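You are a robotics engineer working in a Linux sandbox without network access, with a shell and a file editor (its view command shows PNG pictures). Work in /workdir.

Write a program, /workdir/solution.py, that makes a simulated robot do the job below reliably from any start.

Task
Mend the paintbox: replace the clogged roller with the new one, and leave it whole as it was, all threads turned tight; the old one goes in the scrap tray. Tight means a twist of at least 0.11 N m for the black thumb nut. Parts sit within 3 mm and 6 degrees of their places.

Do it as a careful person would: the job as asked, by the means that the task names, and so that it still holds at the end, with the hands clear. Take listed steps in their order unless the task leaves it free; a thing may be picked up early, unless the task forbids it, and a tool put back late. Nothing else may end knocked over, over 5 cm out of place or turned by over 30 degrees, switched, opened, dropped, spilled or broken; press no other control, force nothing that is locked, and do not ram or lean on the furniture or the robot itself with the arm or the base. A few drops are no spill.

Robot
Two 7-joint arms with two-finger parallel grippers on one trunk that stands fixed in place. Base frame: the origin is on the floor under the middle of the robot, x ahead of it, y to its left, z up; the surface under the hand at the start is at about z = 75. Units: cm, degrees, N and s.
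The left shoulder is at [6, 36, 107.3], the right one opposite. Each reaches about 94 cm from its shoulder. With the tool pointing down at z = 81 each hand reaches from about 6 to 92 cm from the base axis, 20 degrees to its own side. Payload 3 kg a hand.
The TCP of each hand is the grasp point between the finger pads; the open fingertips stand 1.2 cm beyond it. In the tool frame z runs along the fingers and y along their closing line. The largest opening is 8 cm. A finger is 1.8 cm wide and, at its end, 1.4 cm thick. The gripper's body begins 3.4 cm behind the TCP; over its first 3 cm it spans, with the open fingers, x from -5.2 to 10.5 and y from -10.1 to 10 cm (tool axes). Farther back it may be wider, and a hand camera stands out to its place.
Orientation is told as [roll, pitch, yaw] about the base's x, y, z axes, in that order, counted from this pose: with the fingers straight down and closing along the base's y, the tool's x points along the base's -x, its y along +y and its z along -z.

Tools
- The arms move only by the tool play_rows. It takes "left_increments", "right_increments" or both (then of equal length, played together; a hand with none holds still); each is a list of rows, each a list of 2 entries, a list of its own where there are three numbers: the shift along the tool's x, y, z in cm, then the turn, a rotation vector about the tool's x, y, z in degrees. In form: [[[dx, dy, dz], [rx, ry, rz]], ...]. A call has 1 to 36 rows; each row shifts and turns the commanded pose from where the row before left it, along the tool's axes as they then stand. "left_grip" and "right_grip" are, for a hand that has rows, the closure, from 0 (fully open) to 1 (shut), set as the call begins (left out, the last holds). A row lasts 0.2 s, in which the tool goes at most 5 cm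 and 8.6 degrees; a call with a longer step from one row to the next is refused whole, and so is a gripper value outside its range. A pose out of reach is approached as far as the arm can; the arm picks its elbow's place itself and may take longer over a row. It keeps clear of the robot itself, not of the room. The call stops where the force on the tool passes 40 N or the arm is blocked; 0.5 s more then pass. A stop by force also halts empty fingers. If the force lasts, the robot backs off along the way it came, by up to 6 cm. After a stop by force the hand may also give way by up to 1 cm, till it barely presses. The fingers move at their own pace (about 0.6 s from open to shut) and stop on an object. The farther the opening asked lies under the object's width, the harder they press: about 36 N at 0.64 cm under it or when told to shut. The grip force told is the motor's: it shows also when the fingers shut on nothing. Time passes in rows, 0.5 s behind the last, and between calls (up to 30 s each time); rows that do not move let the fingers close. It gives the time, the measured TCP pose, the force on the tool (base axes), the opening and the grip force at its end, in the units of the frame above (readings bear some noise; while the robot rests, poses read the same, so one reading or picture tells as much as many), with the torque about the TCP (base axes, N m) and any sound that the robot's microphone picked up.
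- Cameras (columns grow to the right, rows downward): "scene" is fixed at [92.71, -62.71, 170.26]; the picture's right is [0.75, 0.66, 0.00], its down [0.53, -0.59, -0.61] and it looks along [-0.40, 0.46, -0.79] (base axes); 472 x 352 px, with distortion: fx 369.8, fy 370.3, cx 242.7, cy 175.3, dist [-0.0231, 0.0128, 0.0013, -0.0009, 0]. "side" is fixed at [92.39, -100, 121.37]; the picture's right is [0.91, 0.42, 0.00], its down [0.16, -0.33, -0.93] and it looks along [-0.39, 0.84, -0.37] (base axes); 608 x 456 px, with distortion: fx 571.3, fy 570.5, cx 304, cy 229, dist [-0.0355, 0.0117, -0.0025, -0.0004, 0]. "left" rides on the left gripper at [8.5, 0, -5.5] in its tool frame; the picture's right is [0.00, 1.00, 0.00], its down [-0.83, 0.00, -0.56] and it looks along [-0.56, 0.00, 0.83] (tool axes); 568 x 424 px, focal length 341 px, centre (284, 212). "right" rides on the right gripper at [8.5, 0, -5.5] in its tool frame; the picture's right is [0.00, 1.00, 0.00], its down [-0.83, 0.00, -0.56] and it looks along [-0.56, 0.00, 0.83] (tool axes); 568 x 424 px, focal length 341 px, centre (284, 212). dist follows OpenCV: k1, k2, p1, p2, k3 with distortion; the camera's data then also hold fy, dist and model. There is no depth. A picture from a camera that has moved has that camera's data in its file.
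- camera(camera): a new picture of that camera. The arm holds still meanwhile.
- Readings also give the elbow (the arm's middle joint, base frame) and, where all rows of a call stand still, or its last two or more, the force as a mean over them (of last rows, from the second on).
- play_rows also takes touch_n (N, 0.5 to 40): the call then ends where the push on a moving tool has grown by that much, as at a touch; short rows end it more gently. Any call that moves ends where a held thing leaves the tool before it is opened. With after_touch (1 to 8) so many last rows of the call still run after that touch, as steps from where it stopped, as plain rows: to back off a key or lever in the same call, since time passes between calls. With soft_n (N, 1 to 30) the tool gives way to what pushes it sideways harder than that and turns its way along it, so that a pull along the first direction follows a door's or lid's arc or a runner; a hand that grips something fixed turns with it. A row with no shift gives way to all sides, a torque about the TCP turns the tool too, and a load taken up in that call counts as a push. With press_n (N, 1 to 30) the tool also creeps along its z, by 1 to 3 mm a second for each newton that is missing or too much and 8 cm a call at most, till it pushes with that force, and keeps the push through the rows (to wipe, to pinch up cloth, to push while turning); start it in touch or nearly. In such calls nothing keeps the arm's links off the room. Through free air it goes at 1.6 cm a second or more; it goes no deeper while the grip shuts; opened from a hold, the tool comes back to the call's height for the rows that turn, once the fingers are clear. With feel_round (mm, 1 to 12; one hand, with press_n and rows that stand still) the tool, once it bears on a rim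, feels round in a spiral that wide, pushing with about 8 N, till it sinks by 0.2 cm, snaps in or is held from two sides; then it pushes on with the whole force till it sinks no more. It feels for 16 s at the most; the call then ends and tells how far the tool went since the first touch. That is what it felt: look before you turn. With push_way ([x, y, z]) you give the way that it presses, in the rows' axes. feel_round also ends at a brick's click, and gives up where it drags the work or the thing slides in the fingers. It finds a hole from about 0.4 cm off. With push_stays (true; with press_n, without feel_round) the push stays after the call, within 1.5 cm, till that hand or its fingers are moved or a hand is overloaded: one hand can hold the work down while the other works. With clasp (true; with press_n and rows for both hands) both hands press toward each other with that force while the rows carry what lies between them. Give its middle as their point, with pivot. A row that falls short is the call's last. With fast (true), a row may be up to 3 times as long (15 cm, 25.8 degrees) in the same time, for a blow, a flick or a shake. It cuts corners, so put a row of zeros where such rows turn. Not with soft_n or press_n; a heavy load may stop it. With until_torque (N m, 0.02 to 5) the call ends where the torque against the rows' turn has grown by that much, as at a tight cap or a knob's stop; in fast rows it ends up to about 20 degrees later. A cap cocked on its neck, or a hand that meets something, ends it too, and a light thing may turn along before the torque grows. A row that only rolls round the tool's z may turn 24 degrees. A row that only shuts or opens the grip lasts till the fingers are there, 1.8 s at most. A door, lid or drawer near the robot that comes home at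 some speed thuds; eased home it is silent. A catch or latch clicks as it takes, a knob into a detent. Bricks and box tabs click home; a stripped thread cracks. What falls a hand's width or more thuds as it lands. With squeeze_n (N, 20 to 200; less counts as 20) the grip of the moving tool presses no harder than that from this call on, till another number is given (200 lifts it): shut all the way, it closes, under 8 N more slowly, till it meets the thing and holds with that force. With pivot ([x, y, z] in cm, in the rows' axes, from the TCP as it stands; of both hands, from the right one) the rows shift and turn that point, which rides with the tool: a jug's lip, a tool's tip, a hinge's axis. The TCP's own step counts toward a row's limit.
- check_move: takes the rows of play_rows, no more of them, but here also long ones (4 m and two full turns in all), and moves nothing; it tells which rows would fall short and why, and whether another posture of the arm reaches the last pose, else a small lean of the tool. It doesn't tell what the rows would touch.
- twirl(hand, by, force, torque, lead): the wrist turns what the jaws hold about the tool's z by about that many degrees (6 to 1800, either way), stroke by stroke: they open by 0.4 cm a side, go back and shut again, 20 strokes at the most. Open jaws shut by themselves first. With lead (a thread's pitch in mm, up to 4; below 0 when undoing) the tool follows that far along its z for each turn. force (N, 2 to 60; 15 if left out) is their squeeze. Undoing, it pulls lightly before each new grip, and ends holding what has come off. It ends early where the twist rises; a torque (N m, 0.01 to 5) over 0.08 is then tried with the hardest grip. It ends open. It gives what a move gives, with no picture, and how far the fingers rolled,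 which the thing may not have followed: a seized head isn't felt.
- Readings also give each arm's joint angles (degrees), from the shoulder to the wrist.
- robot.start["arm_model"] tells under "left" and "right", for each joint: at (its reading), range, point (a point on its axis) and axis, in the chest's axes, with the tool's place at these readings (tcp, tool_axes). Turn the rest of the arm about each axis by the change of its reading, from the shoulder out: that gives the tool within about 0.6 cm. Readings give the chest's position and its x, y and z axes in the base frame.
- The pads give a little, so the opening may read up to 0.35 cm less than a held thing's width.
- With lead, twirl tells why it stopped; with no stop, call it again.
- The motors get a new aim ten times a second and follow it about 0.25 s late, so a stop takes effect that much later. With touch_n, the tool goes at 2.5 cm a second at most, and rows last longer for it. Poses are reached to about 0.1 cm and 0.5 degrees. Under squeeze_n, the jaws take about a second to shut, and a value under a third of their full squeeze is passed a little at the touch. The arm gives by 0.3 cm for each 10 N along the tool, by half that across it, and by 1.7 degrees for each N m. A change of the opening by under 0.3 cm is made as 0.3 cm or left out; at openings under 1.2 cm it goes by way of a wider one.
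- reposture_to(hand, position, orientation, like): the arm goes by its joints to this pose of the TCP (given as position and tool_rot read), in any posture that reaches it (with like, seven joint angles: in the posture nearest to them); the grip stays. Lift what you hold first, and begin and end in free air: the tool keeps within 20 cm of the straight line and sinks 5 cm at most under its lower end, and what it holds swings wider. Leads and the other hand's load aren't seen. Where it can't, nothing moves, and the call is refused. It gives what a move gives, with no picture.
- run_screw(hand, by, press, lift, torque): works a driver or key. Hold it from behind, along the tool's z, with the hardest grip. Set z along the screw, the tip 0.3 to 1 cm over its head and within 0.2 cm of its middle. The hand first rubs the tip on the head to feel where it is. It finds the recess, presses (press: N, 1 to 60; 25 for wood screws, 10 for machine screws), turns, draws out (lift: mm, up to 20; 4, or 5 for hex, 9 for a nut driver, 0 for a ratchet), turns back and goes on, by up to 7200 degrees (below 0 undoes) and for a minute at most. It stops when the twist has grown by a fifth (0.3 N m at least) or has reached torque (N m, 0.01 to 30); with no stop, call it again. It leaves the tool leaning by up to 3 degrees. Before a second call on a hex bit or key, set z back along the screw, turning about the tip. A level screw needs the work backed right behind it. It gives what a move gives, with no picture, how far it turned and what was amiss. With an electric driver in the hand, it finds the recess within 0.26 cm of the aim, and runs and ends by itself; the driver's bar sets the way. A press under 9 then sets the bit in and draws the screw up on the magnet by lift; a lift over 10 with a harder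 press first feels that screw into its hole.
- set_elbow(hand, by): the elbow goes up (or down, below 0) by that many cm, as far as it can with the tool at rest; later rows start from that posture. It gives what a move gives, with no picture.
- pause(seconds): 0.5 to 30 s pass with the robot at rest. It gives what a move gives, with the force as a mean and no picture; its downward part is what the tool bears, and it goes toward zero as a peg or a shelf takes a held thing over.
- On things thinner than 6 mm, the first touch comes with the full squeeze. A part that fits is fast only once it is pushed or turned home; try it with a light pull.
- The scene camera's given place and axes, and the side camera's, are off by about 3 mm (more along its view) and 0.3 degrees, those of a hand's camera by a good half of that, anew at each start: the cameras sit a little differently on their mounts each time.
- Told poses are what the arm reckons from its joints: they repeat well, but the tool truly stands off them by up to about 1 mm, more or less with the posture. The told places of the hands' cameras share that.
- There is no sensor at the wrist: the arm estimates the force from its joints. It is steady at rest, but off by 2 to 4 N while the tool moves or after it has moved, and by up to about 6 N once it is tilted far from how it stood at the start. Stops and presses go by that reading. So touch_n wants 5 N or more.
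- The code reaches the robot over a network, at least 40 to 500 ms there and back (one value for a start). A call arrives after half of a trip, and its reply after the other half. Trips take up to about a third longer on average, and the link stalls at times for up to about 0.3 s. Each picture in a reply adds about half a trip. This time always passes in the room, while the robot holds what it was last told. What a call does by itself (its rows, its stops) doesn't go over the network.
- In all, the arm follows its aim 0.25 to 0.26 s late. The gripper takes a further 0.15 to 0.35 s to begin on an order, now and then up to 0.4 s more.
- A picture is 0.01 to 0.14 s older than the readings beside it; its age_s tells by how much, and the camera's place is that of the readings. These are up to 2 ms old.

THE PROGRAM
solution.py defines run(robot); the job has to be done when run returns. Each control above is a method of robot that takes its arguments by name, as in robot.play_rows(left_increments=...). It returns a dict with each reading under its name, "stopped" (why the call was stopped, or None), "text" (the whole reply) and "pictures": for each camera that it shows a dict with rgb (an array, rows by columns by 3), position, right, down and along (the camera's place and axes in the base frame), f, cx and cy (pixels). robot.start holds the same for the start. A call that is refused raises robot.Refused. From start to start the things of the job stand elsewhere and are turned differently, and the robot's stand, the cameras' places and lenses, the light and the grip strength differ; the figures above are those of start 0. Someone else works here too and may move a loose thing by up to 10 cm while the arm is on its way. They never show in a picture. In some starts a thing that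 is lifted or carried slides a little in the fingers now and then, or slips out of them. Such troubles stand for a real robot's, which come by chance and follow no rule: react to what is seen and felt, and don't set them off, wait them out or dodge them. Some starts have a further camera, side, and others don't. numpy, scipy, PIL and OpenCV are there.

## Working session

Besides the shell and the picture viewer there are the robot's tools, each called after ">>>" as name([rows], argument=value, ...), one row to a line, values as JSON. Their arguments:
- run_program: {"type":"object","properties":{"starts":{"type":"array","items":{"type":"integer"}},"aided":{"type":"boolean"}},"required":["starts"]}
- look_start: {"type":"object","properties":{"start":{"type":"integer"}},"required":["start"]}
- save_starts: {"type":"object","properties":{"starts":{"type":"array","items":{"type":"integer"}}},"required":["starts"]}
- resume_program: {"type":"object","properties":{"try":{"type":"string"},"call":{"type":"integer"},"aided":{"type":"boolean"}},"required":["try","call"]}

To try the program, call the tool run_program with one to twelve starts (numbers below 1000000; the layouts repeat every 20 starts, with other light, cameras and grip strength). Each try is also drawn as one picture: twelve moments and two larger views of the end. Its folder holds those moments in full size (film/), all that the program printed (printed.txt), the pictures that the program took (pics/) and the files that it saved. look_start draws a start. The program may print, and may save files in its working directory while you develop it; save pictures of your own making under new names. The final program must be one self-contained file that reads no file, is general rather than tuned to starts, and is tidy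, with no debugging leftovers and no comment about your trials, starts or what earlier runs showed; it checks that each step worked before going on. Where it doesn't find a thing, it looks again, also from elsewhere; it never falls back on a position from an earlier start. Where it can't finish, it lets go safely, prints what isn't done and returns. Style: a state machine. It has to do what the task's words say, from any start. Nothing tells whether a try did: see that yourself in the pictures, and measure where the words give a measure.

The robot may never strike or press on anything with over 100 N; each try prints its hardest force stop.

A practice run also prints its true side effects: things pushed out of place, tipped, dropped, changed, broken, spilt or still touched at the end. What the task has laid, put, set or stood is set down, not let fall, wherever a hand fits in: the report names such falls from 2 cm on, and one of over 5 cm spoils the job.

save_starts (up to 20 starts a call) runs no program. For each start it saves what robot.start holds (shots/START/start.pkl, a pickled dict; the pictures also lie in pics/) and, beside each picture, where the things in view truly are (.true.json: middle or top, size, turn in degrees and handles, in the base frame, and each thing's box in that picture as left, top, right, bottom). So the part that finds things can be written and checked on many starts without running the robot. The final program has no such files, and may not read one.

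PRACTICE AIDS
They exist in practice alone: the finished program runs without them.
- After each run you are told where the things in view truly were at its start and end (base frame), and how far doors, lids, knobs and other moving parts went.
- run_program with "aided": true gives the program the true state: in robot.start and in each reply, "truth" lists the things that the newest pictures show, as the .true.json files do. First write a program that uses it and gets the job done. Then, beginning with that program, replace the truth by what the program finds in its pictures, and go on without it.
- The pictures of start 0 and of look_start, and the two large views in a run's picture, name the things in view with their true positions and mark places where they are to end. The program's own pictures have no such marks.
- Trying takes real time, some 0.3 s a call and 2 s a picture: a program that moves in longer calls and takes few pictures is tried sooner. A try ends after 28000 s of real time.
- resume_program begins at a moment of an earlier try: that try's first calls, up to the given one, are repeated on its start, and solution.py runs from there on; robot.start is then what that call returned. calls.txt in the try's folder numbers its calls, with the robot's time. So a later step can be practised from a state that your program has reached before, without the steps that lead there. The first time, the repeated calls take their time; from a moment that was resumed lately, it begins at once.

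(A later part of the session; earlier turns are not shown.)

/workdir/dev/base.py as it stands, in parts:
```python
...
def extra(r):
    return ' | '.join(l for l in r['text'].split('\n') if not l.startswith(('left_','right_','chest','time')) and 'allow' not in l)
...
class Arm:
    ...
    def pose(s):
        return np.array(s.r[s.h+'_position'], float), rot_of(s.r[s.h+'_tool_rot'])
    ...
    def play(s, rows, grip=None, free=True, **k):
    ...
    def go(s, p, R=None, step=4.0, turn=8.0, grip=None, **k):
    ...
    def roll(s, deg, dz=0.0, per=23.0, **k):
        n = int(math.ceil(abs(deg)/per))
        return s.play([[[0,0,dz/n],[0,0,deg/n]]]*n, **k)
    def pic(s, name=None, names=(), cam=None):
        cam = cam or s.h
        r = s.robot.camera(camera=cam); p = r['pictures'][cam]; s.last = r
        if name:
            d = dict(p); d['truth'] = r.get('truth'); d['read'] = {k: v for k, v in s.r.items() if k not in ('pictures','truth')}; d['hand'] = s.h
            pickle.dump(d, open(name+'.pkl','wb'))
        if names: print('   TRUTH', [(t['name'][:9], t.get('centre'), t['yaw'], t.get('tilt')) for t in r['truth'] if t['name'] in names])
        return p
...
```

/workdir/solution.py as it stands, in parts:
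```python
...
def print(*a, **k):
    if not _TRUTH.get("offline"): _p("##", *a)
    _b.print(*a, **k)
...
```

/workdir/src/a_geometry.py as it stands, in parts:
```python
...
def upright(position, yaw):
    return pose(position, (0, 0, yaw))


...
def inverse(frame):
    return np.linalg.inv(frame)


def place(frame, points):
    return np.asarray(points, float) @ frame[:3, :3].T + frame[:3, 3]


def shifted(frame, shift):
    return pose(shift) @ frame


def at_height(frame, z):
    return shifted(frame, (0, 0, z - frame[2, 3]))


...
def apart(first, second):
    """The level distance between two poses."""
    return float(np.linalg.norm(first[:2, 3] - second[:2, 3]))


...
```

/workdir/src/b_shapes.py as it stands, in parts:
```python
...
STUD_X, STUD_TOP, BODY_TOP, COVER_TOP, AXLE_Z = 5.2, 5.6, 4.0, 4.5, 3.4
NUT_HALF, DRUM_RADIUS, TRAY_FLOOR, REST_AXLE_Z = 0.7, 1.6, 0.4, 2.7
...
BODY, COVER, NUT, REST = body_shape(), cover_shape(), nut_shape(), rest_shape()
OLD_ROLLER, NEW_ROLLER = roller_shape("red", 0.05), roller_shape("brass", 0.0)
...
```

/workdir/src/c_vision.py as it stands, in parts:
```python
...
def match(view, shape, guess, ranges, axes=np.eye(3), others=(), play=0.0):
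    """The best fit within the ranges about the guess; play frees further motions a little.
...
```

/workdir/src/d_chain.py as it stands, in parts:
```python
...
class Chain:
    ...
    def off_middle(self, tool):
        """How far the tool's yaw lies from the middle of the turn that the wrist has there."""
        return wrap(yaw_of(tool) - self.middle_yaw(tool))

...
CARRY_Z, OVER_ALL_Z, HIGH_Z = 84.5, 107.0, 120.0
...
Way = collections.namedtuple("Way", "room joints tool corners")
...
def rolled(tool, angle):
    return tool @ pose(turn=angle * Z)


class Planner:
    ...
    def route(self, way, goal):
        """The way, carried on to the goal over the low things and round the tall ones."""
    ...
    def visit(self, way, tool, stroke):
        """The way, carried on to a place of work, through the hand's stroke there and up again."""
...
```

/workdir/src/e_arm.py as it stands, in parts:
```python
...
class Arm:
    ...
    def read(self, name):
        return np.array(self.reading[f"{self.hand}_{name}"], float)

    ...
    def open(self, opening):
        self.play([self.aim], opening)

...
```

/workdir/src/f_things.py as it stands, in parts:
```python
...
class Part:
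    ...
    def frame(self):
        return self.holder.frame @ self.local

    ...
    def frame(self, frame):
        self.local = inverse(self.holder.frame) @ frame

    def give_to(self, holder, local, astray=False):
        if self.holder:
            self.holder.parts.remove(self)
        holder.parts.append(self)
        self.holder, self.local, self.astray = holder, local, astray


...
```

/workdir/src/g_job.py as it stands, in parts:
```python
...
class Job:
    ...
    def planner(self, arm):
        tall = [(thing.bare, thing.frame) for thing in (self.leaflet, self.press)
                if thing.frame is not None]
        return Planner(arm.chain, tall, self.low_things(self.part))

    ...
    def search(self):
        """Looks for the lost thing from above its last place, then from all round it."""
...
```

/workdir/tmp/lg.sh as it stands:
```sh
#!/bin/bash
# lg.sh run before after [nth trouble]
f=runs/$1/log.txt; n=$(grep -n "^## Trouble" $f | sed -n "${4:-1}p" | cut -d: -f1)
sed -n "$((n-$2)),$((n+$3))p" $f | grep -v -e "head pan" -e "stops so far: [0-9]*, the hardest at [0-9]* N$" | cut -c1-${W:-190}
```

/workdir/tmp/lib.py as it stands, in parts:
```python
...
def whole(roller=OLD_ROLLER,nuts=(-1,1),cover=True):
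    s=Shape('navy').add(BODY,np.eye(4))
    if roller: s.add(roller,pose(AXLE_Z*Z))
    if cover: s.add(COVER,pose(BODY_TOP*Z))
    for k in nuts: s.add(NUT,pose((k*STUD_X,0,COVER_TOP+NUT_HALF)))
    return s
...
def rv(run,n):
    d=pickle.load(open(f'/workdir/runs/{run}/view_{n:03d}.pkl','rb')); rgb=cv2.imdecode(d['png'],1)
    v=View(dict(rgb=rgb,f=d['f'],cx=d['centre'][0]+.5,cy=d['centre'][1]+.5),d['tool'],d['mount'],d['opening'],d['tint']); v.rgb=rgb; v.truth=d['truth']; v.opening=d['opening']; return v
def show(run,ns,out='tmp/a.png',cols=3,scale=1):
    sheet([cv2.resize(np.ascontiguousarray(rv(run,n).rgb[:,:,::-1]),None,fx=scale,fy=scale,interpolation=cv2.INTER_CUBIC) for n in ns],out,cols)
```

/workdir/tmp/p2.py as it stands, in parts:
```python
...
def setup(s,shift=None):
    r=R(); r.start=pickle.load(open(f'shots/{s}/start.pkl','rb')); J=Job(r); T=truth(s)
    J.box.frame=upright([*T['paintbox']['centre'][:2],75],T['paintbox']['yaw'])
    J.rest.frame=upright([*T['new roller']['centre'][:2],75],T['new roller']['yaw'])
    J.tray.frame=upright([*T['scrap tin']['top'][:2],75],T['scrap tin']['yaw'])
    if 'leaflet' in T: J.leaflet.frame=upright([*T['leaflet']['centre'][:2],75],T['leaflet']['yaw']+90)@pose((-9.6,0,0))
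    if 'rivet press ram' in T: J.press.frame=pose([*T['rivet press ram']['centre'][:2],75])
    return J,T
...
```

```bash
cd /workdir; for s in 40 41 42 43 44 45 46 47 49 50; do echo $s $(grep -E "^[0-9]+ (CHOOSE|CALIBRATE|UNSCREW|LIFT)" runs/016_start$s/log.txt | head -4 | awk '{print $1,$2}' | tr '\n' ' '); done; awk '$2>330 && $2<345' runs/016_start49/calls.txt
```

```text
40 29 CHOOSE 45 CALIBRATE 84 UNSCREW 204 LIFT
41 31 CHOOSE 54 CALIBRATE 98 UNSCREW 217 LIFT
42 33 CHOOSE 50 CALIBRATE 90 UNSCREW 217 LIFT
43 33 CHOOSE 52 CALIBRATE 92 UNSCREW 217 LIFT
44 31 CHOOSE 50 CALIBRATE 92 UNSCREW 224 LIFT
45 30 CHOOSE 48 CALIBRATE 86 UNSCREW 208 LIFT
46 29 CHOOSE 47 CALIBRATE 82 UNSCREW 192 LIFT
47 30 CHOOSE 46 CALIBRATE 80 UNSCREW 177 LIFT
49 31 CHOOSE 48 CALIBRATE 84 UNSCREW 193 LIFT
50 29 CHOOSE 47 CALIBRATE 89 UNSCREW 208 LIFT
200 331.4 s play_rows
201 332.6 s play_rows
202 335.6 s play_rows
203 336.4 s play_rows
204 336.6 s camera
205 338.1 s play_rows
206 339.2 s play_rows
207 340.9 s play_rows
208 341.7 s play_rows
209 342.5 s play_rows
210 342.6 s camera
```

```bash
cd /workdir; awk '$2>190 && $2<196' runs/016_start49/calls.txt; cat dev/base.py > solution.py; cat >> solution.py <<'E'

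def run(robot):
    a = Arm(robot, 'left'); a.st('start'); p0 = a.p.copy(); R = a.R.copy()
    def tr(tag):
        a.pic(); t = a.last['truth']; tcp = a.pose()[0]
        n = min((x for x in t if x['name'] == 'black thumb nut'), key=lambda x: np.linalg.norm(np.array(x['centre'])-tcp))
        b = [x for x in t if x['name'] == 'paintbox']
        print('   ', tag, 'nut', n['centre'], n['tilt'], 'rel', (np.array(n['centre'])-tcp).round(2), 'box', [(x['centre'], x['yaw']) for x in b])
    def st(tag):
        r = a.r; print(tag, r['time'], (a.pose()[0]-p0).round(2), r['left_force'], r['left_opening'], extra(r)[:260])
    tr('begin')
    for off in [(0,0),(0.1,0),(-0.1,0),(0,0.1),(0,-0.1),(0.2,0),(0,0.2),(-0.2,-0.15),(0.3,0.1)]:
        print('OFF', off)
        a.go(np.r_[a.p[:2], p0[2]+1.2], step=0.3)
        a.go(p0+[*off, 1.2], R); a.go(p0+[*off, 0.9]); st('  over')
        a.go(p0+[*off, -0.15], step=0.15, touch_n=6); st('  down')
        if a.pose()[0][2]-p0[2] > 0.2:
            a.play([Z]*3, press_n=6, feel_round=3); st('  felt')
        tr('set')
        a.roll(-60); st('  back')
    a.go(np.r_[a.p[:2], p0[2]+1.2], step=0.3); tr('end')
E
```

```text
108 190.8 s play_rows
109 192.1 s play_rows
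110 193.1 s play_rows
111 194.7 s play_rows
112 195.5 s play_rows
```

>>> resume_program(try="016_start49", call=110, aided=true)

```text
start 49: the program ran to its end; ended at 308 s after 63 calls; force stops 0; side effects: paint nut is still touched; picture: runs/017_start49/film.png
truly, at the start (base frame, cm): paintbox middle [53.0, 13.2, 77.8], turned 86.0 degrees; new roller middle [59.3, -0.8, 77.7], turned 76.0 degrees; roller cover middle [53.0, 13.2, 80.0], turned 86.0 degrees; black thumb nut middle [52.6, 8.0, 80.2], turned 86.0 degrees; black thumb nut middle [53.4, 18.4, 80.2], turned 86.0 degrees; clogged roller middle [53.0, 13.2, 78.4], turned 86.0 degrees; scrap tin top [44.2, 32.5, 75.4], turned -83.0 degrees; scrap tray middle [44.2, 32.5, 76.4], turned -83.0 degrees; brown whisker middle [63.8, 30.5, 75.6], turned -62.0 degrees; brown whisker middle [64.4, 25.5, 75.6], turned 74.0 degrees; brown nose middle [65.1, 28.1, 75.5], turned 96.0 degrees; brown cat holder middle [64.3, 28.0, 75.3], turned 96.0 degrees; crooked brown whisker middle [65.9, 30.9, 75.6], turned 144.0 degrees; rivet press ram middle [74.0, 40.0, 89.5], slid to -0.0 (shut 0.0, open 2.6); brown whisker middle [66.3, 25.7, 75.6], turned -62.0 degrees; roller rest middle [59.3, -0.8, 76.4], turned 76.0 degrees
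truly, at the end (base frame, cm): paintbox middle [53.3, 13.0, 77.8], turned 85.0 degrees; new roller middle [59.3, -0.8, 77.7], turned 76.0 degrees; roller cover middle [53.3, 13.0, 80.0], turned 85.0 degrees; black thumb nut middle [52.8, 7.8, 80.2], turned 85.0 degrees; black thumb nut middle [53.8, 18.1, 82.2], turned -124.0 degrees; clogged roller middle [53.2, 13.0, 78.4], turned 85.0 degrees; scrap tin top [44.2, 32.5, 75.4], turned -83.0 degrees; brown whisker middle [64.4, 25.5, 75.6], turned 74.0 degrees; brown whisker middle [66.3, 25.7, 75.6], turned -62.0 degrees; brown cat holder middle [64.3, 28.0, 75.3], turned 96.0 degrees; brown nose middle [65.1, 28.1, 75.5], turned 96.0 degrees; scrap tray middle [44.2, 32.5, 76.4], turned -83.0 degrees; roller rest middle [59.3, -0.8, 76.4], turned 76.0 degrees; memo pad middle [73.8, 15.7, 75.4], turned 136.0 degrees; pattern sheet middle [73.8, 14.6, 75.0], its own corners [[80.2, 14.9, 75.2], [75.6, 20.7, 75.0], [67.3, 14.2, 75.0], [71.9, 8.4, 75.0]], 100% lying open; leather patch middle [73.8, -0.1, 75.3], turned 104.0 degrees
truly, parts that move: rivet press ram slides from 0 (shut) to 26 (open) mm: -0 at the start, -0 to -0 on the way, -0 at the end; rivet press lever turns from 0 (shut) to 55 (open) degrees: -0 at the start, -0 to -0 on the way, -0 at the end
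el [-0.14 -0.06 -0.76] box [([52.8, 13.3, 77.8], 87.0)]
  back 246.2 [-0.4   0.22 -0.02] [-1.5, 2.3, -0.1] 2.15 
OFF (0.2, 0)
  over 250.8 [ 0.22 -0.04  0.93] [-0.6, -0.6, 1.5] 2.15 
  down 252.9 [0.21 0.05 0.49] [0.6, -0.2, 1.0] 2.15 stopped in row 7 (left hand): the force on the tool changed by as much as was asked; the commanded pose now lies on the row's line, as far along as the tool got
  felt 266.0 [-0.26  0.3   0.01] [1.1, -1.4, 0.5] 2.12 the left tool went since the first touch: [-0.47, 0.25, -0.5] | stopped in row 3 (left hand): it sank and bears again, or is held from two sides; the commanded pose is now the measured one
    set nut [53.0, 18.6, 80.8] 0 rel [-0.24 -0.1  -0.77] box [([52.8, 13.4, 77.8], 87.0)]
  back 267.4 [-0.39  0.39 -0.03] [-3.5, 0.6, 1.7] 2.15 
OFF (0, 0.2)
  over 271.9 [0.04 0.21 0.96] [0.0, 0.2, 0.7] 2.15 
  down 273.6 [0.05 0.23 0.47] [1.5, 0.1, 2.0] 2.15 stopped in row 5 (left hand): the force on the tool changed by as much as was asked; the commanded pose now lies on the row's line, as far along as the tool got
  felt 283.1 [-0.17  0.17 -0.09] [-3.5, -3.9, 0.0] 2.15 the left tool went since the first touch: [-0.25, -0.03, -0.55] | stopped in row 3 (left hand): it sank and bears again, or is held from two sides; the commanded pose is now the measured one
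    set nut [53.0, 18.4, 80.8] 0 rel [-0.33 -0.17 -0.67] box [([52.8, 13.2, 77.8], 87.0)]
  back 284.5 [-0.23  0.47 -0.13] [-5.3, 1.2, -0.7] 2.15 
OFF (-0.2, -0.15)
  over 289.1 [-0.07 -0.26  1.  ] [0.5, 0.1, 0.5] 2.12 
  down 290.9 [-0.09 -0.21  0.36] [2.7, -1.0, 1.5] 2.12 stopped in row 6 (left hand): the force on the tool changed by as much as was asked; the commanded pose now lies on the row's line, as far along as the tool got
  felt 297.0 [ 0.14  0.17 -0.16] [-0.9, 1.2, 1.6] 2.12 the left tool went since the first touch: [0.22, 0.39, -0.51] | stopped in row 3 (left hand): it sank and bears again, or is held from two sides; the commanded pose is now the measured one
    set nut [53.2, 18.4, 80.8] 0 rel [-0.44 -0.17 -0.6 ] box [([52.9, 13.2, 77.8], 87.0)]
  back 298.3 [-0.04  0.29 -0.24] [-4.4, 1.1, 0.2] 2.15 
OFF (0.3, 0.1)
  over 303.1 [0.33 0.1  0.93] [-1.1, 0.2, -0.8] 2.15 
  down 305.3 [ 0.34  0.07 -0.09] [-0.4, -1.4, -1.0] 2.15 
    set nut [53.4, 18.3, 80.9] 0 rel [-0.44 -0.17 -0.57] box [([53.1, 13.0, 77.8], 86.0)]
  back 306.7 [ 0.18  0.17 -0.2 ] [-4.0, 2.5, -0.8] 2.15 
    end nut [53.8, 18.1, 82.2] 0 rel [-0.06 -0.41 -0.59] box [([53.3, 13.0, 77.8], 85.0)]
```

```bash
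cd /workdir; sed -e 's/stopped in row . (left hand)://' runs/017_start49/printed.txt | cut -c1-170 | head -42
```

```text
start 193.1 [53.5, 18.4, 81.56] e [0. 0. 0.] [0.2, -0.2, -154.3] F [-0.6, 0.7, 1.4] T -0.07 op 2.12 18.9 J7 -123.5 
    begin nut [53.4, 18.3, 80.8] 0 rel [-0.1  -0.1  -0.76] box [([53.0, 13.2, 77.8], 86.0)]
OFF (0, 0)
  over 196.5 [-0.06 -0.04  0.91] [-0.5, -0.3, -0.6] 2.12 
  down 198.7 [-0.02 -0.06  0.  ] [-0.9, 0.7, -1.1] 2.12  the force on the tool changed by as much as was asked; the commanded pose now lies on the row's line, as far alon
    set nut [53.4, 18.3, 80.8] 0 rel [-0.08 -0.04 -0.76] box [([53.0, 13.2, 77.8], 86.0)]
  back 200.1 [-0.03  0.06  0.02] [-0.3, 0.4, 0.0] 2.12 
OFF (0.1, 0)
  over 204.5 [0.1  0.   0.93] [0.2, -2.2, 0.8] 2.12 
  down 206.3 [ 0.09 -0.04  0.37] [0.8, 0.4, -0.3] 2.12  the force on the tool changed by as much as was asked; the commanded pose now lies on the row's line, as far along
  felt 211.1 [-0.01 -0.01  0.01] [-0.3, 1.1, 2.3] 2.09 the left tool went since the first touch: [-0.09, 0.0, -0.38] |  it sank and bears again, or is held from two sides
    set nut [53.4, 18.3, 80.8] 0 rel [-0.09 -0.09 -0.77] box [([53.0, 13.1, 77.8], 86.0)]
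  back 212.6 [-0.07  0.01  0.02] [-3.4, 1.6, 2.3] 2.15 
OFF (-0.1, 0)
  over 217.1 [-0.02  0.    0.86] [0.4, -0.3, 0.5] 2.12 
  down 219.2 [-0.05 -0.01  0.03] [-0.9, -0.4, 0.6] 2.12  the force on the tool changed by as much as was asked; the commanded pose now lies on the row's line, as far alon
    set nut [53.4, 18.4, 80.8] 0 rel [-0.05  0.01 -0.79] box [([53.0, 13.2, 77.8], 86.0)]
  back 220.6 [-0.08 -0.02  0.03] [0.0, -0.7, 0.2] 2.15 
OFF (0, 0.1)
  over 225.0 [-0.01  0.11  0.91] [0.5, -0.7, 0.4] 2.12 
  down 226.9 [-0.05  0.08  0.33] [0.4, -1.0, 1.2] 2.12  the force on the tool changed by as much as was asked; the commanded pose now lies on the row's line, as far along
  felt 231.7 [-0.37  0.16  0.  ] [1.2, -1.5, 0.7] 2.12 the left tool went since the first touch: [-0.29, 0.14, -0.01] |  it sank and bears again, or is held from two side
    set nut [53.0, 18.5, 80.8] 0 rel [-0.13 -0.06 -0.76] box [([52.8, 13.3, 77.8], 87.0)]
  back 233.1 [-0.39  0.19  0.  ] [-2.7, -1.4, 0.3] 2.12 
OFF (0, -0.1)
  over 237.7 [ 0.01 -0.14  0.93] [0.6, 0.1, 0.9] 2.09 
  down 239.5 [ 0.02 -0.15  0.51] [0.3, -0.6, 1.3] 2.09  the force on the tool changed by as much as was asked; the commanded pose now lies on the row's line, as far along
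  felt 244.8 [-0.36  0.16  0.  ] [-0.3, -1.0, 2.2] 2.09 the left tool went since the first touch: [-0.39, 0.32, -0.51] |  it sank and bears again, or is held from two sid
    set nut [53.0, 18.5, 80.8] 0 rel [-0.14 -0.06 -0.76] box [([52.8, 13.3, 77.8], 87.0)]
  back 246.2 [-0.4   0.22 -0.02] [-1.5, 2.3, -0.1] 2.15 
OFF (0.2, 0)
  over 250.8 [ 0.22 -0.04  0.93] [-0.6, -0.6, 1.5] 2.15 
  down 252.9 [0.21 0.05 0.49] [0.6, -0.2, 1.0] 2.15  the force on the tool changed by as much as was asked; the commanded pose now lies on the row's line, as far along as
  felt 266.0 [-0.26  0.3   0.01] [1.1, -1.4, 0.5] 2.12 the left tool went since the first touch: [-0.47, 0.25, -0.5] |  it sank and bears again, or is held from two sides
    set nut [53.0, 18.6, 80.8] 0 rel [-0.24 -0.1  -0.77] box [([52.8, 13.4, 77.8], 87.0)]
  back 267.4 [-0.39  0.39 -0.03] [-3.5, 0.6, 1.7] 2.15 
OFF (0, 0.2)
  over 271.9 [0.04 0.21 0.96] [0.0, 0.2, 0.7] 2.15 
  down 273.6 [0.05 0.23 0.47] [1.5, 0.1, 2.0] 2.15  the force on the tool changed by as much as was asked; the commanded pose now lies on the row's line, as far along as 
  felt 283.1 [-0.17  0.17 -0.09] [-3.5, -3.9, 0.0] 2.15 the left tool went since the first touch: [-0.25, -0.03, -0.55] |  it sank and bears again, or is held from two si
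    set nut [53.0, 18.4, 80.8] 0 rel [-0.33 -0.17 -0.67] box [([52.8, 13.2, 77.8], 87.0)]
  back 284.5 [-0.23  0.47 -0.13] [-5.3, 1.2, -0.7] 2.15 
```

```bash
cd /workdir; python3 - <<'E'
import glob,re,collections,numpy as np
D=collections.defaultdict(list); S=collections.defaultdict(list)
for f in sorted(glob.glob('runs/016_*/log.txt')):
    st='';last={};tgt='';k=0
    for l in open(f):
        m=re.match(r'\d+ ([A-Z_]+) (.*) (left|right)',l)
        if m:
            st,part=m[1],m[2]; k=0
            if st=='CARRY': tgt='table'
            if st=='LIFT': last.pop(part,None)
            continue
        m=re.match(r'    v\d+ (sight|seated|in hand|height) (.*?) \[(.*?)\] yaw \S+ s(\S+) c(\S+)',l)
        if m:
            k+=m[1]=='sight'
            S[(st,m[1],m[2].split()[-1],k if m[1]=='sight' and st!='CALIBRATE' else 0)].append((float(m[4]),float(m[5])))
            if st=='CARRY' and m[1]=='sight': tgt=m[2]; tz=float(m[3].split(',')[2])
            if m[1]=='in hand':
                g=np.array(eval(re.search(r'grip (\[.*?\])',l)[1]))
                if part in last and np.abs(g-last[part]).max()>0.09: print(f[5:16],st,part,last[part],g)
                last[part]=g
        m=re.match(r'    v\d+ gauge .* sup \[(.*), (.*)\] whole (\S+)',l)
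        if m: S[(st,'gauge2',part.split()[-1],0)].append((float(m[2]),float(m[3])))
        m=re.match(r'    down err \[(.*?)\]',l)
        if m and st=='SET_DOWN' and '45' not in f: D[(part.split()[-1],tgt)].append(float(m[1].split(',')[2]) if tgt!='scrap tray' else (float(m[1].split(',')[2]),tz))
for k,v in D.items(): print(k,sorted(v))
for k,v in sorted(S.items()):
    v=np.array(v); print(k,len(v),'sup',np.sort(v[:,0])[:4],'med',np.median(v[:,0]),'col',np.sort(v[:,1])[:3])
E
bash tmp/lg.sh 016_start47 9 2 1
```

```text
016_start42 CARRY second nut [-0.     0.005  0.803] [-0.     0.004  0.951]
016_start44 CARRY new roller [-0.122  0.004  0.43 ] [-0.024  0.003  0.372]
016_start44 CARRY first nut [ 0.016 -0.001  0.697] [0.016 0.007 1.041]
016_start44 CARRY first nut [0.016 0.003 1.034] [0.016 0.    1.448]
016_start45 CARRY cover [0.033 0.003 1.939] [0.124 0.012 1.917]
016_start45 CARRY cover [0.124 0.012 1.917] [0.222 0.01  1.88 ]
('nut', 'table') [-0.04, -0.04, -0.04, -0.03, -0.02, -0.02, -0.01, -0.01, -0.0, -0.0, 0.0, 0.01, 0.01, 0.01, 0.01, 0.02, 0.02, 0.02, 0.03, 0.03, 0.03, 0.04, 0.04, 0.06]
('cover', 'table') [-0.02, -0.01, -0.01, -0.0, -0.0, 0.02, 0.05]
('roller', 'scrap tray') [(-0.22, 75.18), (-0.21, 75.22), (-0.17, 75.07), (-0.16, 75.06), (-0.15, 75.04), (-0.1, 74.97), (-0.07, 74.97)]
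('roller', 'paintbox') [0.0, 0.0, -0.0, 0.01, 0.02, 0.04, 0.09]
('cover', 'paintbox') [0.03, 0.04, 0.04, 0.04, 0.04, 0.08, 0.09]
('APPROACH', 'gauge2', 'cover', 0) 9 sup [0.67 0.78 0.82 0.82] med 0.83 col [0.7  0.83 0.83]
('APPROACH', 'gauge2', 'nut', 0) 22 sup [0.8  0.8  0.82 0.82] med 0.88 col [0.51 0.56 0.64]
('APPROACH', 'gauge2', 'roller', 0) 8 sup [0.71 0.8  0.8  0.82] med 0.82 col [0.73 0.77 0.78]
('APPROACH', 'sight', 'cover', 1) 11 sup [0.9  0.9  0.94 0.94] med 0.95 col [0.14 0.44 0.91]
('APPROACH', 'sight', 'cover', 2) 9 sup [0.34 0.92 0.93 0.94] med 0.95 col [0.5  0.86 0.88]
('APPROACH', 'sight', 'nut', 1) 41 sup [0.31 0.34 0.34 0.38] med 0.97 col [0.07 0.11 0.11]
('APPROACH', 'sight', 'nut', 2) 19 sup [0.2  0.81 0.82 0.82] med 0.87 col [0.   0.17 0.3 ]
('APPROACH', 'sight', 'paintbox', 1) 60 sup [0.78 0.8  0.8  0.81] med 0.91 col [0.53 0.55 0.57]
('APPROACH', 'sight', 'roller', 1) 8 sup [0.77 0.8  0.81 0.81] med 0.815 col [0.78 0.8  0.83]
('APPROACH', 'sight', 'roller', 2) 8 sup [0.72 0.76 0.78 0.79] med 0.795 col [0.71 0.72 0.74]
('CALIBRATE', 'sight', 'paintbox', 0) 48 sup [0.83 0.83 0.84 0.85] med 0.91 col [0.54 0.58 0.59]
('CARRY', 'gauge2', 'cover', 0) 7 sup [0.72 0.74 0.81 0.81] med 0.81 col [0.59 0.62 0.62]
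('CARRY', 'gauge2', 'nut', 0) 17 sup [0.6  0.66 0.71 0.72] med 0.8 col [0.38 0.4  0.47]
('CARRY', 'gauge2', 'roller', 0) 8 sup [0.79 0.8  0.8  0.83] med 0.835 col [0.79 0.8  0.8 ]
('CARRY', 'in hand', 'cover', 0) 42 sup [0.79 0.8  0.82 0.84] med 0.89 col [0.83 0.86 0.86]
('CARRY', 'in hand', 'nut', 0) 60 sup [0.54 0.61 0.62 0.65] med 0.77 col [0.37 0.38 0.47]
('CARRY', 'in hand', 'roller', 0) 32 sup [0.8  0.81 0.82 0.83] med 0.87 col [0.7  0.73 0.75]
('CARRY', 'sight', 'paintbox', 1) 32 sup [0.78 0.79 0.8  0.8 ] med 0.87 col [0.35 0.43 0.44]
('CARRY', 'sight', 'tray', 1) 8 sup [0.78 0.82 0.82 0.82] med 0.825 col [0.93 0.95 0.96]
('CARRY', 'sight', 'tray', 2) 8 sup [0.6  0.66 0.66 0.75] med 0.76 col [0.92 0.95 0.95]
('LIFT', 'in hand', 'cover', 0) 16 sup [0.86 0.86 0.88 0.89] med 0.91 col [0.84 0.85 0.85]
('LIFT', 'in hand', 'nut', 0) 37 sup [0.53 0.59 0.62 0.66] med 0.74 col [0.61 0.7  0.85]
('LIFT', 'in hand', 'roller', 0) 16 sup [0.74 0.8  0.8  0.81] med 0.855 col [0.75 0.78 0.78]
('RELEASE', 'seated', 'cover', 0) 7 sup [0.94 0.95 0.95 0.95] med 0.95 col [0.89 0.9  0.91]
('RELEASE', 'seated', 'nut', 0) 11 sup [0.87 0.87 0.87 0.89] med 0.89 col [0.91 0.94 0.97]
('RELEASE', 'seated', 'roller', 0) 8 sup [0.8  0.82 0.84 0.84] med 0.845 col [0.78 0.81 0.84]
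('RELEASE', 'sight', 'cover', 1) 8 sup [0.94 0.94 0.95 0.97] med 0.97 col [0.88 0.89 0.89]
('RELEASE', 'sight', 'nut', 1) 26 sup [0.81 0.85 0.85 0.86] med 0.895 col [0.12 0.17 0.23]
('RELEASE', 'sight', 'paintbox', 1) 26 sup [0.75 0.76 0.77 0.79] med 0.825 col [0.51 0.58 0.6 ]
('RELEASE', 'sight', 'roller', 1) 8 sup [0.5  0.56 0.79 0.8 ] med 0.825 col [0.82 0.84 0.84]
('SCREW', 'height', 'nut', 0) 107 sup [0.44 0.49 0.49 0.5 ] med 0.76 col [0.83 0.84 0.84]
('SEARCH', 'in hand', 'nut', 0) 2 sup [0.66 0.66] med 0.66 col [0.99 0.99]
('SEARCH', 'seated', 'nut', 0) 21 sup [0.06 0.06 0.07 0.09] med 0.22 col [0. 0. 0.]
('TIGHTEN', 'height', 'nut', 0) 43 sup [0.41 0.53 0.53 0.56] med 0.79 col [0.91 0.93 0.94]
('UNSCREW', 'height', 'nut', 0) 259 sup [0.47 0.53 0.54 0.54] med 0.79 col [0.63 0.65 0.65]
    over err [-0.0, -0.08, 1.69] [0.1, -0.1, 0.2] F [0.9, 0.3, 2.3] open 2.15
    down err [0.05, -0.0, 0.02] [0.1, -0.1, 0.2] F [-0.1, 0.3, 2.7] open 2.15
330 RELEASE first nut left
    v41 sight first nut [50.07, 12.48, 75.7] yaw -90.0 s0.91 c0.34 v1.00 m0.53  T[49.9, 12.5, 75.7] 65.0/0
333 CHOOSE first nut left
338 PLAN cover left
    plan left room 7.1 joints [46.0, 7.0, -16.0, 93.0, 12.0, 97.0, 29.0] stroke 0 cpu 27
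340 APPROACH cover left
    v43 sight paintbox [63.64, 1.44, 75.01] yaw 93.3 s0.92 c0.84 v1.00 m0.84  T[63.5, 1.5, 77.8] 93.0/0
## Trouble in state approach: the arm has no free way
343 RECOVER cover left
345 CHOOSE cover left
```

```bash
cd /workdir; cat tmp/p1.py | head -20; grep -E "survey" runs/016_start47/log.txt | cut -c1-120; cat > tmp/q2.py <<'E'
import sys; sys.argv.append('x')
exec(open('tmp/p2.py').read())
J,T=setup(7)
J.box.frame=upright((63.64,1.44,75),93.3)
for n in J.nuts: n.give_to(J.table,pose((40,10,75.7)))
J.part=J.cover; arm=J.arm; P=J.planner(arm); print(J.leaflet.frame, J.press.frame)
for g in J.cover.GRIPS:
    tool=J.cover.frame@inverse(g); above=at_height(tool,CARRY_Z); w0=Way(99,arm.postures[0],arm.overview,[])
    print('off',arm.chain.off_middle(tool), P.visit(w0,tool,0).room)
    for a in (90,-90):
        w=P.route(w0,rolled(above,a)); print(a,arm.chain.off_middle(rolled(above,a)),w.room, w.joints, P.route(w,shifted(tool,2.3*Z)).room)
E
python3 tmp/q2.py
```

```text
exec(open('tmp/lib.py').read())
class R:
    class Refused(Exception): pass
def truth(s):
    T={}
    for f in glob.glob(f'shots/{s}/pics/*.true.json'):
        J=json.load(open(f)); J=J if isinstance(J,list) else J['things']
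        for t in J: T.setdefault(t['name'],t)
    return T
if __name__=='__main__':
  T=truth(0); print({k:{a:b for a,b in v.items() if a!='box'} for k,v in T.items() if k in('leaflet','scrap tin','scrap tray','paintbox')})
    v1 survey paintbox [63.63, 1.41, 75.0] yaw 93.2 s0.92 c0.87 v1.00 m0.86  T[63.5, 1.4, 77.8] 93.0/0
    v1 survey roller rest [68.82, -12.26, 75.0] yaw 80.4 s0.82 c0.83 v0.96 m0.75  
    v1 survey scrap tray [58.45, 26.8, 75.0] yaw -16.6 s0.92 c1.00 v1.00 m0.92  
    v1 survey leaflet [48.75, -9.27, 75.0] yaw 11.9 s0.22 c0.64 v0.57 m0.17  T[52.0, -41.2, 88.3] -90.0/0
    v1 survey press [83.93, 29.93, 75.0] yaw -0.0 s0.97 c0.75 v1.00 m0.84  
    v2 survey paintbox [63.69, 1.53, 75.0] yaw 93.1 s0.91 c0.88 v1.00 m0.86  T[63.5, 1.4, 77.8] 93.0/0
    v2 survey roller rest [68.78, -12.14, 75.0] yaw 79.4 s0.74 c0.77 v1.00 m0.66  
    v2 survey scrap tray [76.72, -41.06, 75.0] yaw -0.0 s0.83 c0.71 v0.64 m0.70  
    v2 survey leaflet [42.61, -40.91, 75.0] yaw -0.7 s0.91 c0.84 v0.76 m0.83  T[52.0, -41.2, 88.3] -90.0/0
    v2 survey press [82.81, 29.06, 75.0] yaw -0.0 s0.92 c0.91 v0.35 m0.51  
[[  1.    0.    0.   42.5]
 [  0.    1.    0.  -41.2]
 [  0.    0.    1.   75. ]
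 [  0.    0.    0.    1. ]] [[ 1.  0.  0. 84.]
 [ 0.  1.  0. 30.]
 [ 0.  0.  1. 75.]
 [ 0.  0.  0.  1.]]
off 169.24896445933808 10.72815621909529
90 79.24896445933808 10.520931763919876 [ 44.24989725  38.79141772 -14.96090687  98.40817525  13.3140383
  44.56653047  26.2237962 ] 10.520931763919876
-90 -100.75103554066192 9.915268190788396 [  28.77497591   37.67852064    2.45820393   98.66801504   -2.1805445
   43.71670538 -144.43180456] 9.915268190788396
off -10.751035540661917 10.171024955573934
90 -100.75103554066192 9.915268190788552 [  28.77497591   37.67852064    2.45820393   98.66801504   -2.1805445
   43.71670538 -144.43180456] 9.915268190788552
-90 79.24896445933808 10.520931763919863 [ 44.24989725  38.79141772 -14.96090687  98.40817525  13.3140383
  44.56653047  26.2237962 ] 10.520931763919863
```

```bash
cd /workdir; grep -h "survey" runs/016_*/log.txt | awk '{n=$3; for(i=1;i<=NF;i++) if($i ~ /^m[0-9]/) printf "%s:%s:%s ", $1,n,$i; if (n=="press" && $1=="v2") print ""}' | cut -c1-220; cat > tmp/q1.py <<'E'
from lib import *
show('016_start47',[1,2],cols=2,scale=1.3)
E
python3 tmp/q1.py
```

```text
v1:paintbox:m0.76 v1:roller:m0.56 v1:scrap:m0.87 v1:leaflet:m0.23 v1:press:m0.75 v2:paintbox:m0.87 v2:roller:m0.62 v2:scrap:m0.61 v2:leaflet:m0.79 v1:paintbox:m0.60 v1:roller:m0.58 v1:scrap:m0.75 v1:leaflet:m0.29 v1:pres
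v1:paintbox:m0.80 v1:roller:m0.06 v1:scrap:m0.81 v1:leaflet:m0.32 v1:press:m0.79 v2:paintbox:m0.79 v2:roller:m0.70 v2:scrap:m0.81 v2:leaflet:m0.59 v2:press:m0.91 
v1:paintbox:m0.60 v1:roller:m0.58 v1:scrap:m0.74 v1:leaflet:m0.21 v1:press:m0.80 v2:paintbox:m0.82 v2:roller:m0.65 v2:scrap:m0.65 v2:leaflet:m0.74 v1:paintbox:m0.74 v1:roller:m0.73 v1:scrap:m0.82 v1:leaflet:m0.20 v1:pres
v1:paintbox:m0.79 v1:roller:m0.71 v1:scrap:m0.81 v1:leaflet:m0.23 v1:press:m0.80 v2:paintbox:m0.89 v2:roller:m0.59 v2:scrap:m0.55 v2:leaflet:m0.83 v1:paintbox:m0.82 v1:roller:m0.41 v1:scrap:m0.87 v1:leaflet:m0.32 v1:pres
```

View /workdir/tmp/a.png

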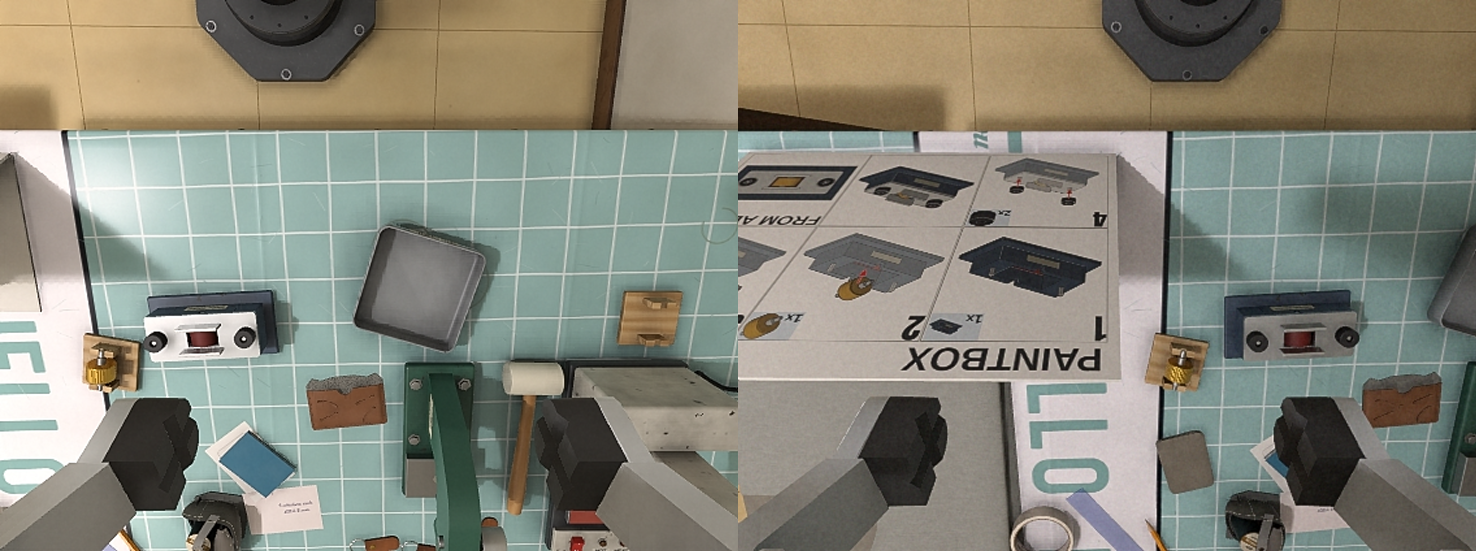

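```bash
cd /workdir; cat > tmp/q3.py <<'E'
from lib import *
import re
rng=np.random.default_rng(0)
for run in sorted(glob.glob('runs/016_*')):
    run=run[5:]; st=''; rows=[]
    for l in open(f'runs/{run}/log.txt'):
        m=re.match(r'\d+ ([A-Z_]+) (.*) (left|right)',l)
        if m: st=m[1]; k=0; continue
        m=re.match(r'    v\d+ gauge (\[.*?\]) yaw (\S+) tilt (\[.*?\])',l)
        if m:
            t=eval(m[3]); B=pose(eval(m[1]),(-t[1],t[0],0))@pose(turn=float(m[2])*Z)
        m=re.match(r'    v(\d+) height (\S+) nut (\[.*?\]) yaw \S+ s(\S+)',l)
        if m:
            k+=1
            if (st=='TIGHTEN' and k==2) or (st=='UNSCREW' and k==1): rows.append((st,int(m[1]),B.copy(),eval(m[3]),float(m[4])))
    out=[]
    for st,n,B,p,s in rows:
        v=rv(run,n); side=np.sign(place(inverse(B),p)[0]); home=pose((side*STUD_X,0,COVER_TOP+NUT_HALF))
        sh=whole(OLD_ROLLER if st=='UNSCREW' else NEW_ROLLER,nuts=())
        G=shifted(B,np.r_[rng.uniform(-.3,.3,2),0]); t=time.time()
        f=match(v,sh,G,(.4,.4,0,0,0,2),others=[(NUT,G@home)]); t=time.time()-t
        g=match(v,NUT,f.frame@home,(0,0.2,0.3,0,0,0),v.tool[:3,:3],others=[(sh,f.frame)])
        a=place(inverse(B),p)[2]-home[2,3]; b=(inverse(f.frame)@g.frame)[2,3]-home[2,3]
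        out.append('%s a%+.2f/%.2f b%+.2f/%.2f box %.2f d%.2f'%(st[0],a,s,b,g.support,f.support,apart(f.frame,B)))
    print(run[-2:],' | '.join(out),'%.1fs'%t)
E
python3 tmp/q3.py
```

```text
40 U a+0.03/0.66 b+0.01/0.74 box 0.85 d0.03 | U a+0.04/0.83 b+0.01/0.83 box 0.90 d0.04 | T a-0.07/0.82 b-0.03/0.87 box 0.81 d0.07 | T a-0.02/0.80 b-0.08/0.80 box 0.60 d0.08 0.3s
41 U a+0.04/0.86 b+0.01/0.85 box 0.84 d0.01 | U a-0.02/0.83 b+0.00/0.85 box 0.89 d0.04 | T a-0.11/0.41 b-0.03/0.87 box 0.93 d0.09 | T a-0.07/0.80 b-0.06/0.82 box 0.89 d0.07 | T a+0.01/0.53 b+0.01/0.82 box 0.73 d0.08 0.3s
42 U a+0.07/0.81 b+0.04/0.87 box 0.83 d0.05 | U a+0.02/0.59 b+0.01/0.87 box 0.97 d0.03 | T a+0.05/0.90 b+0.04/0.89 box 0.94 d0.09 0.3s
43 U a-0.00/0.83 b+0.01/0.84 box 0.93 d0.03 | U a+0.09/0.58 b+0.02/0.77 box 0.83 d0.05 | T a+0.16/0.56 b-0.02/0.83 box 0.72 d0.17 | T a+0.03/0.71 b+0.01/0.70 box 0.93 d0.08 0.3s
44 U a+0.09/0.77 b+0.01/0.91 box 0.81 d0.07 | U a-0.02/0.91 b-0.01/0.93 box 0.92 d0.05 | T a+0.11/0.80 b+0.16/0.83 box 0.73 d0.17 | T a+0.03/0.59 b+0.07/0.78 box 0.95 d0.03 0.3s
45 U a+0.07/0.82 b-0.02/0.88 box 0.92 d0.06 | U a+0.01/0.83 b-0.00/0.82 box 0.88 d0.03 0.3s
46 U a+0.02/0.67 b-0.01/0.80 box 0.89 d0.05 | U a-0.05/0.81 b-0.05/0.84 box 0.77 d0.05 0.3s
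47 U a+0.06/0.78 b-0.00/0.90 box 0.90 d0.03 | U a-0.01/0.78 b+0.01/0.92 box 0.97 d0.04 0.3s
49 U a+0.04/0.78 b+0.00/0.81 box 0.93 d0.02 | U a-0.01/0.62 b-0.00/0.80 box 0.91 d0.04 | T a+0.03/0.77 b+0.02/0.80 box 0.80 d0.02 | T a-0.01/0.76 b-0.04/0.89 box 0.84 d0.03 0.3s
50 U a+0.03/0.83 b-0.00/0.83 box 0.92 d0.03 | U a-0.02/0.78 b+0.01/0.86 box 0.93 d0.01 0.3s
```

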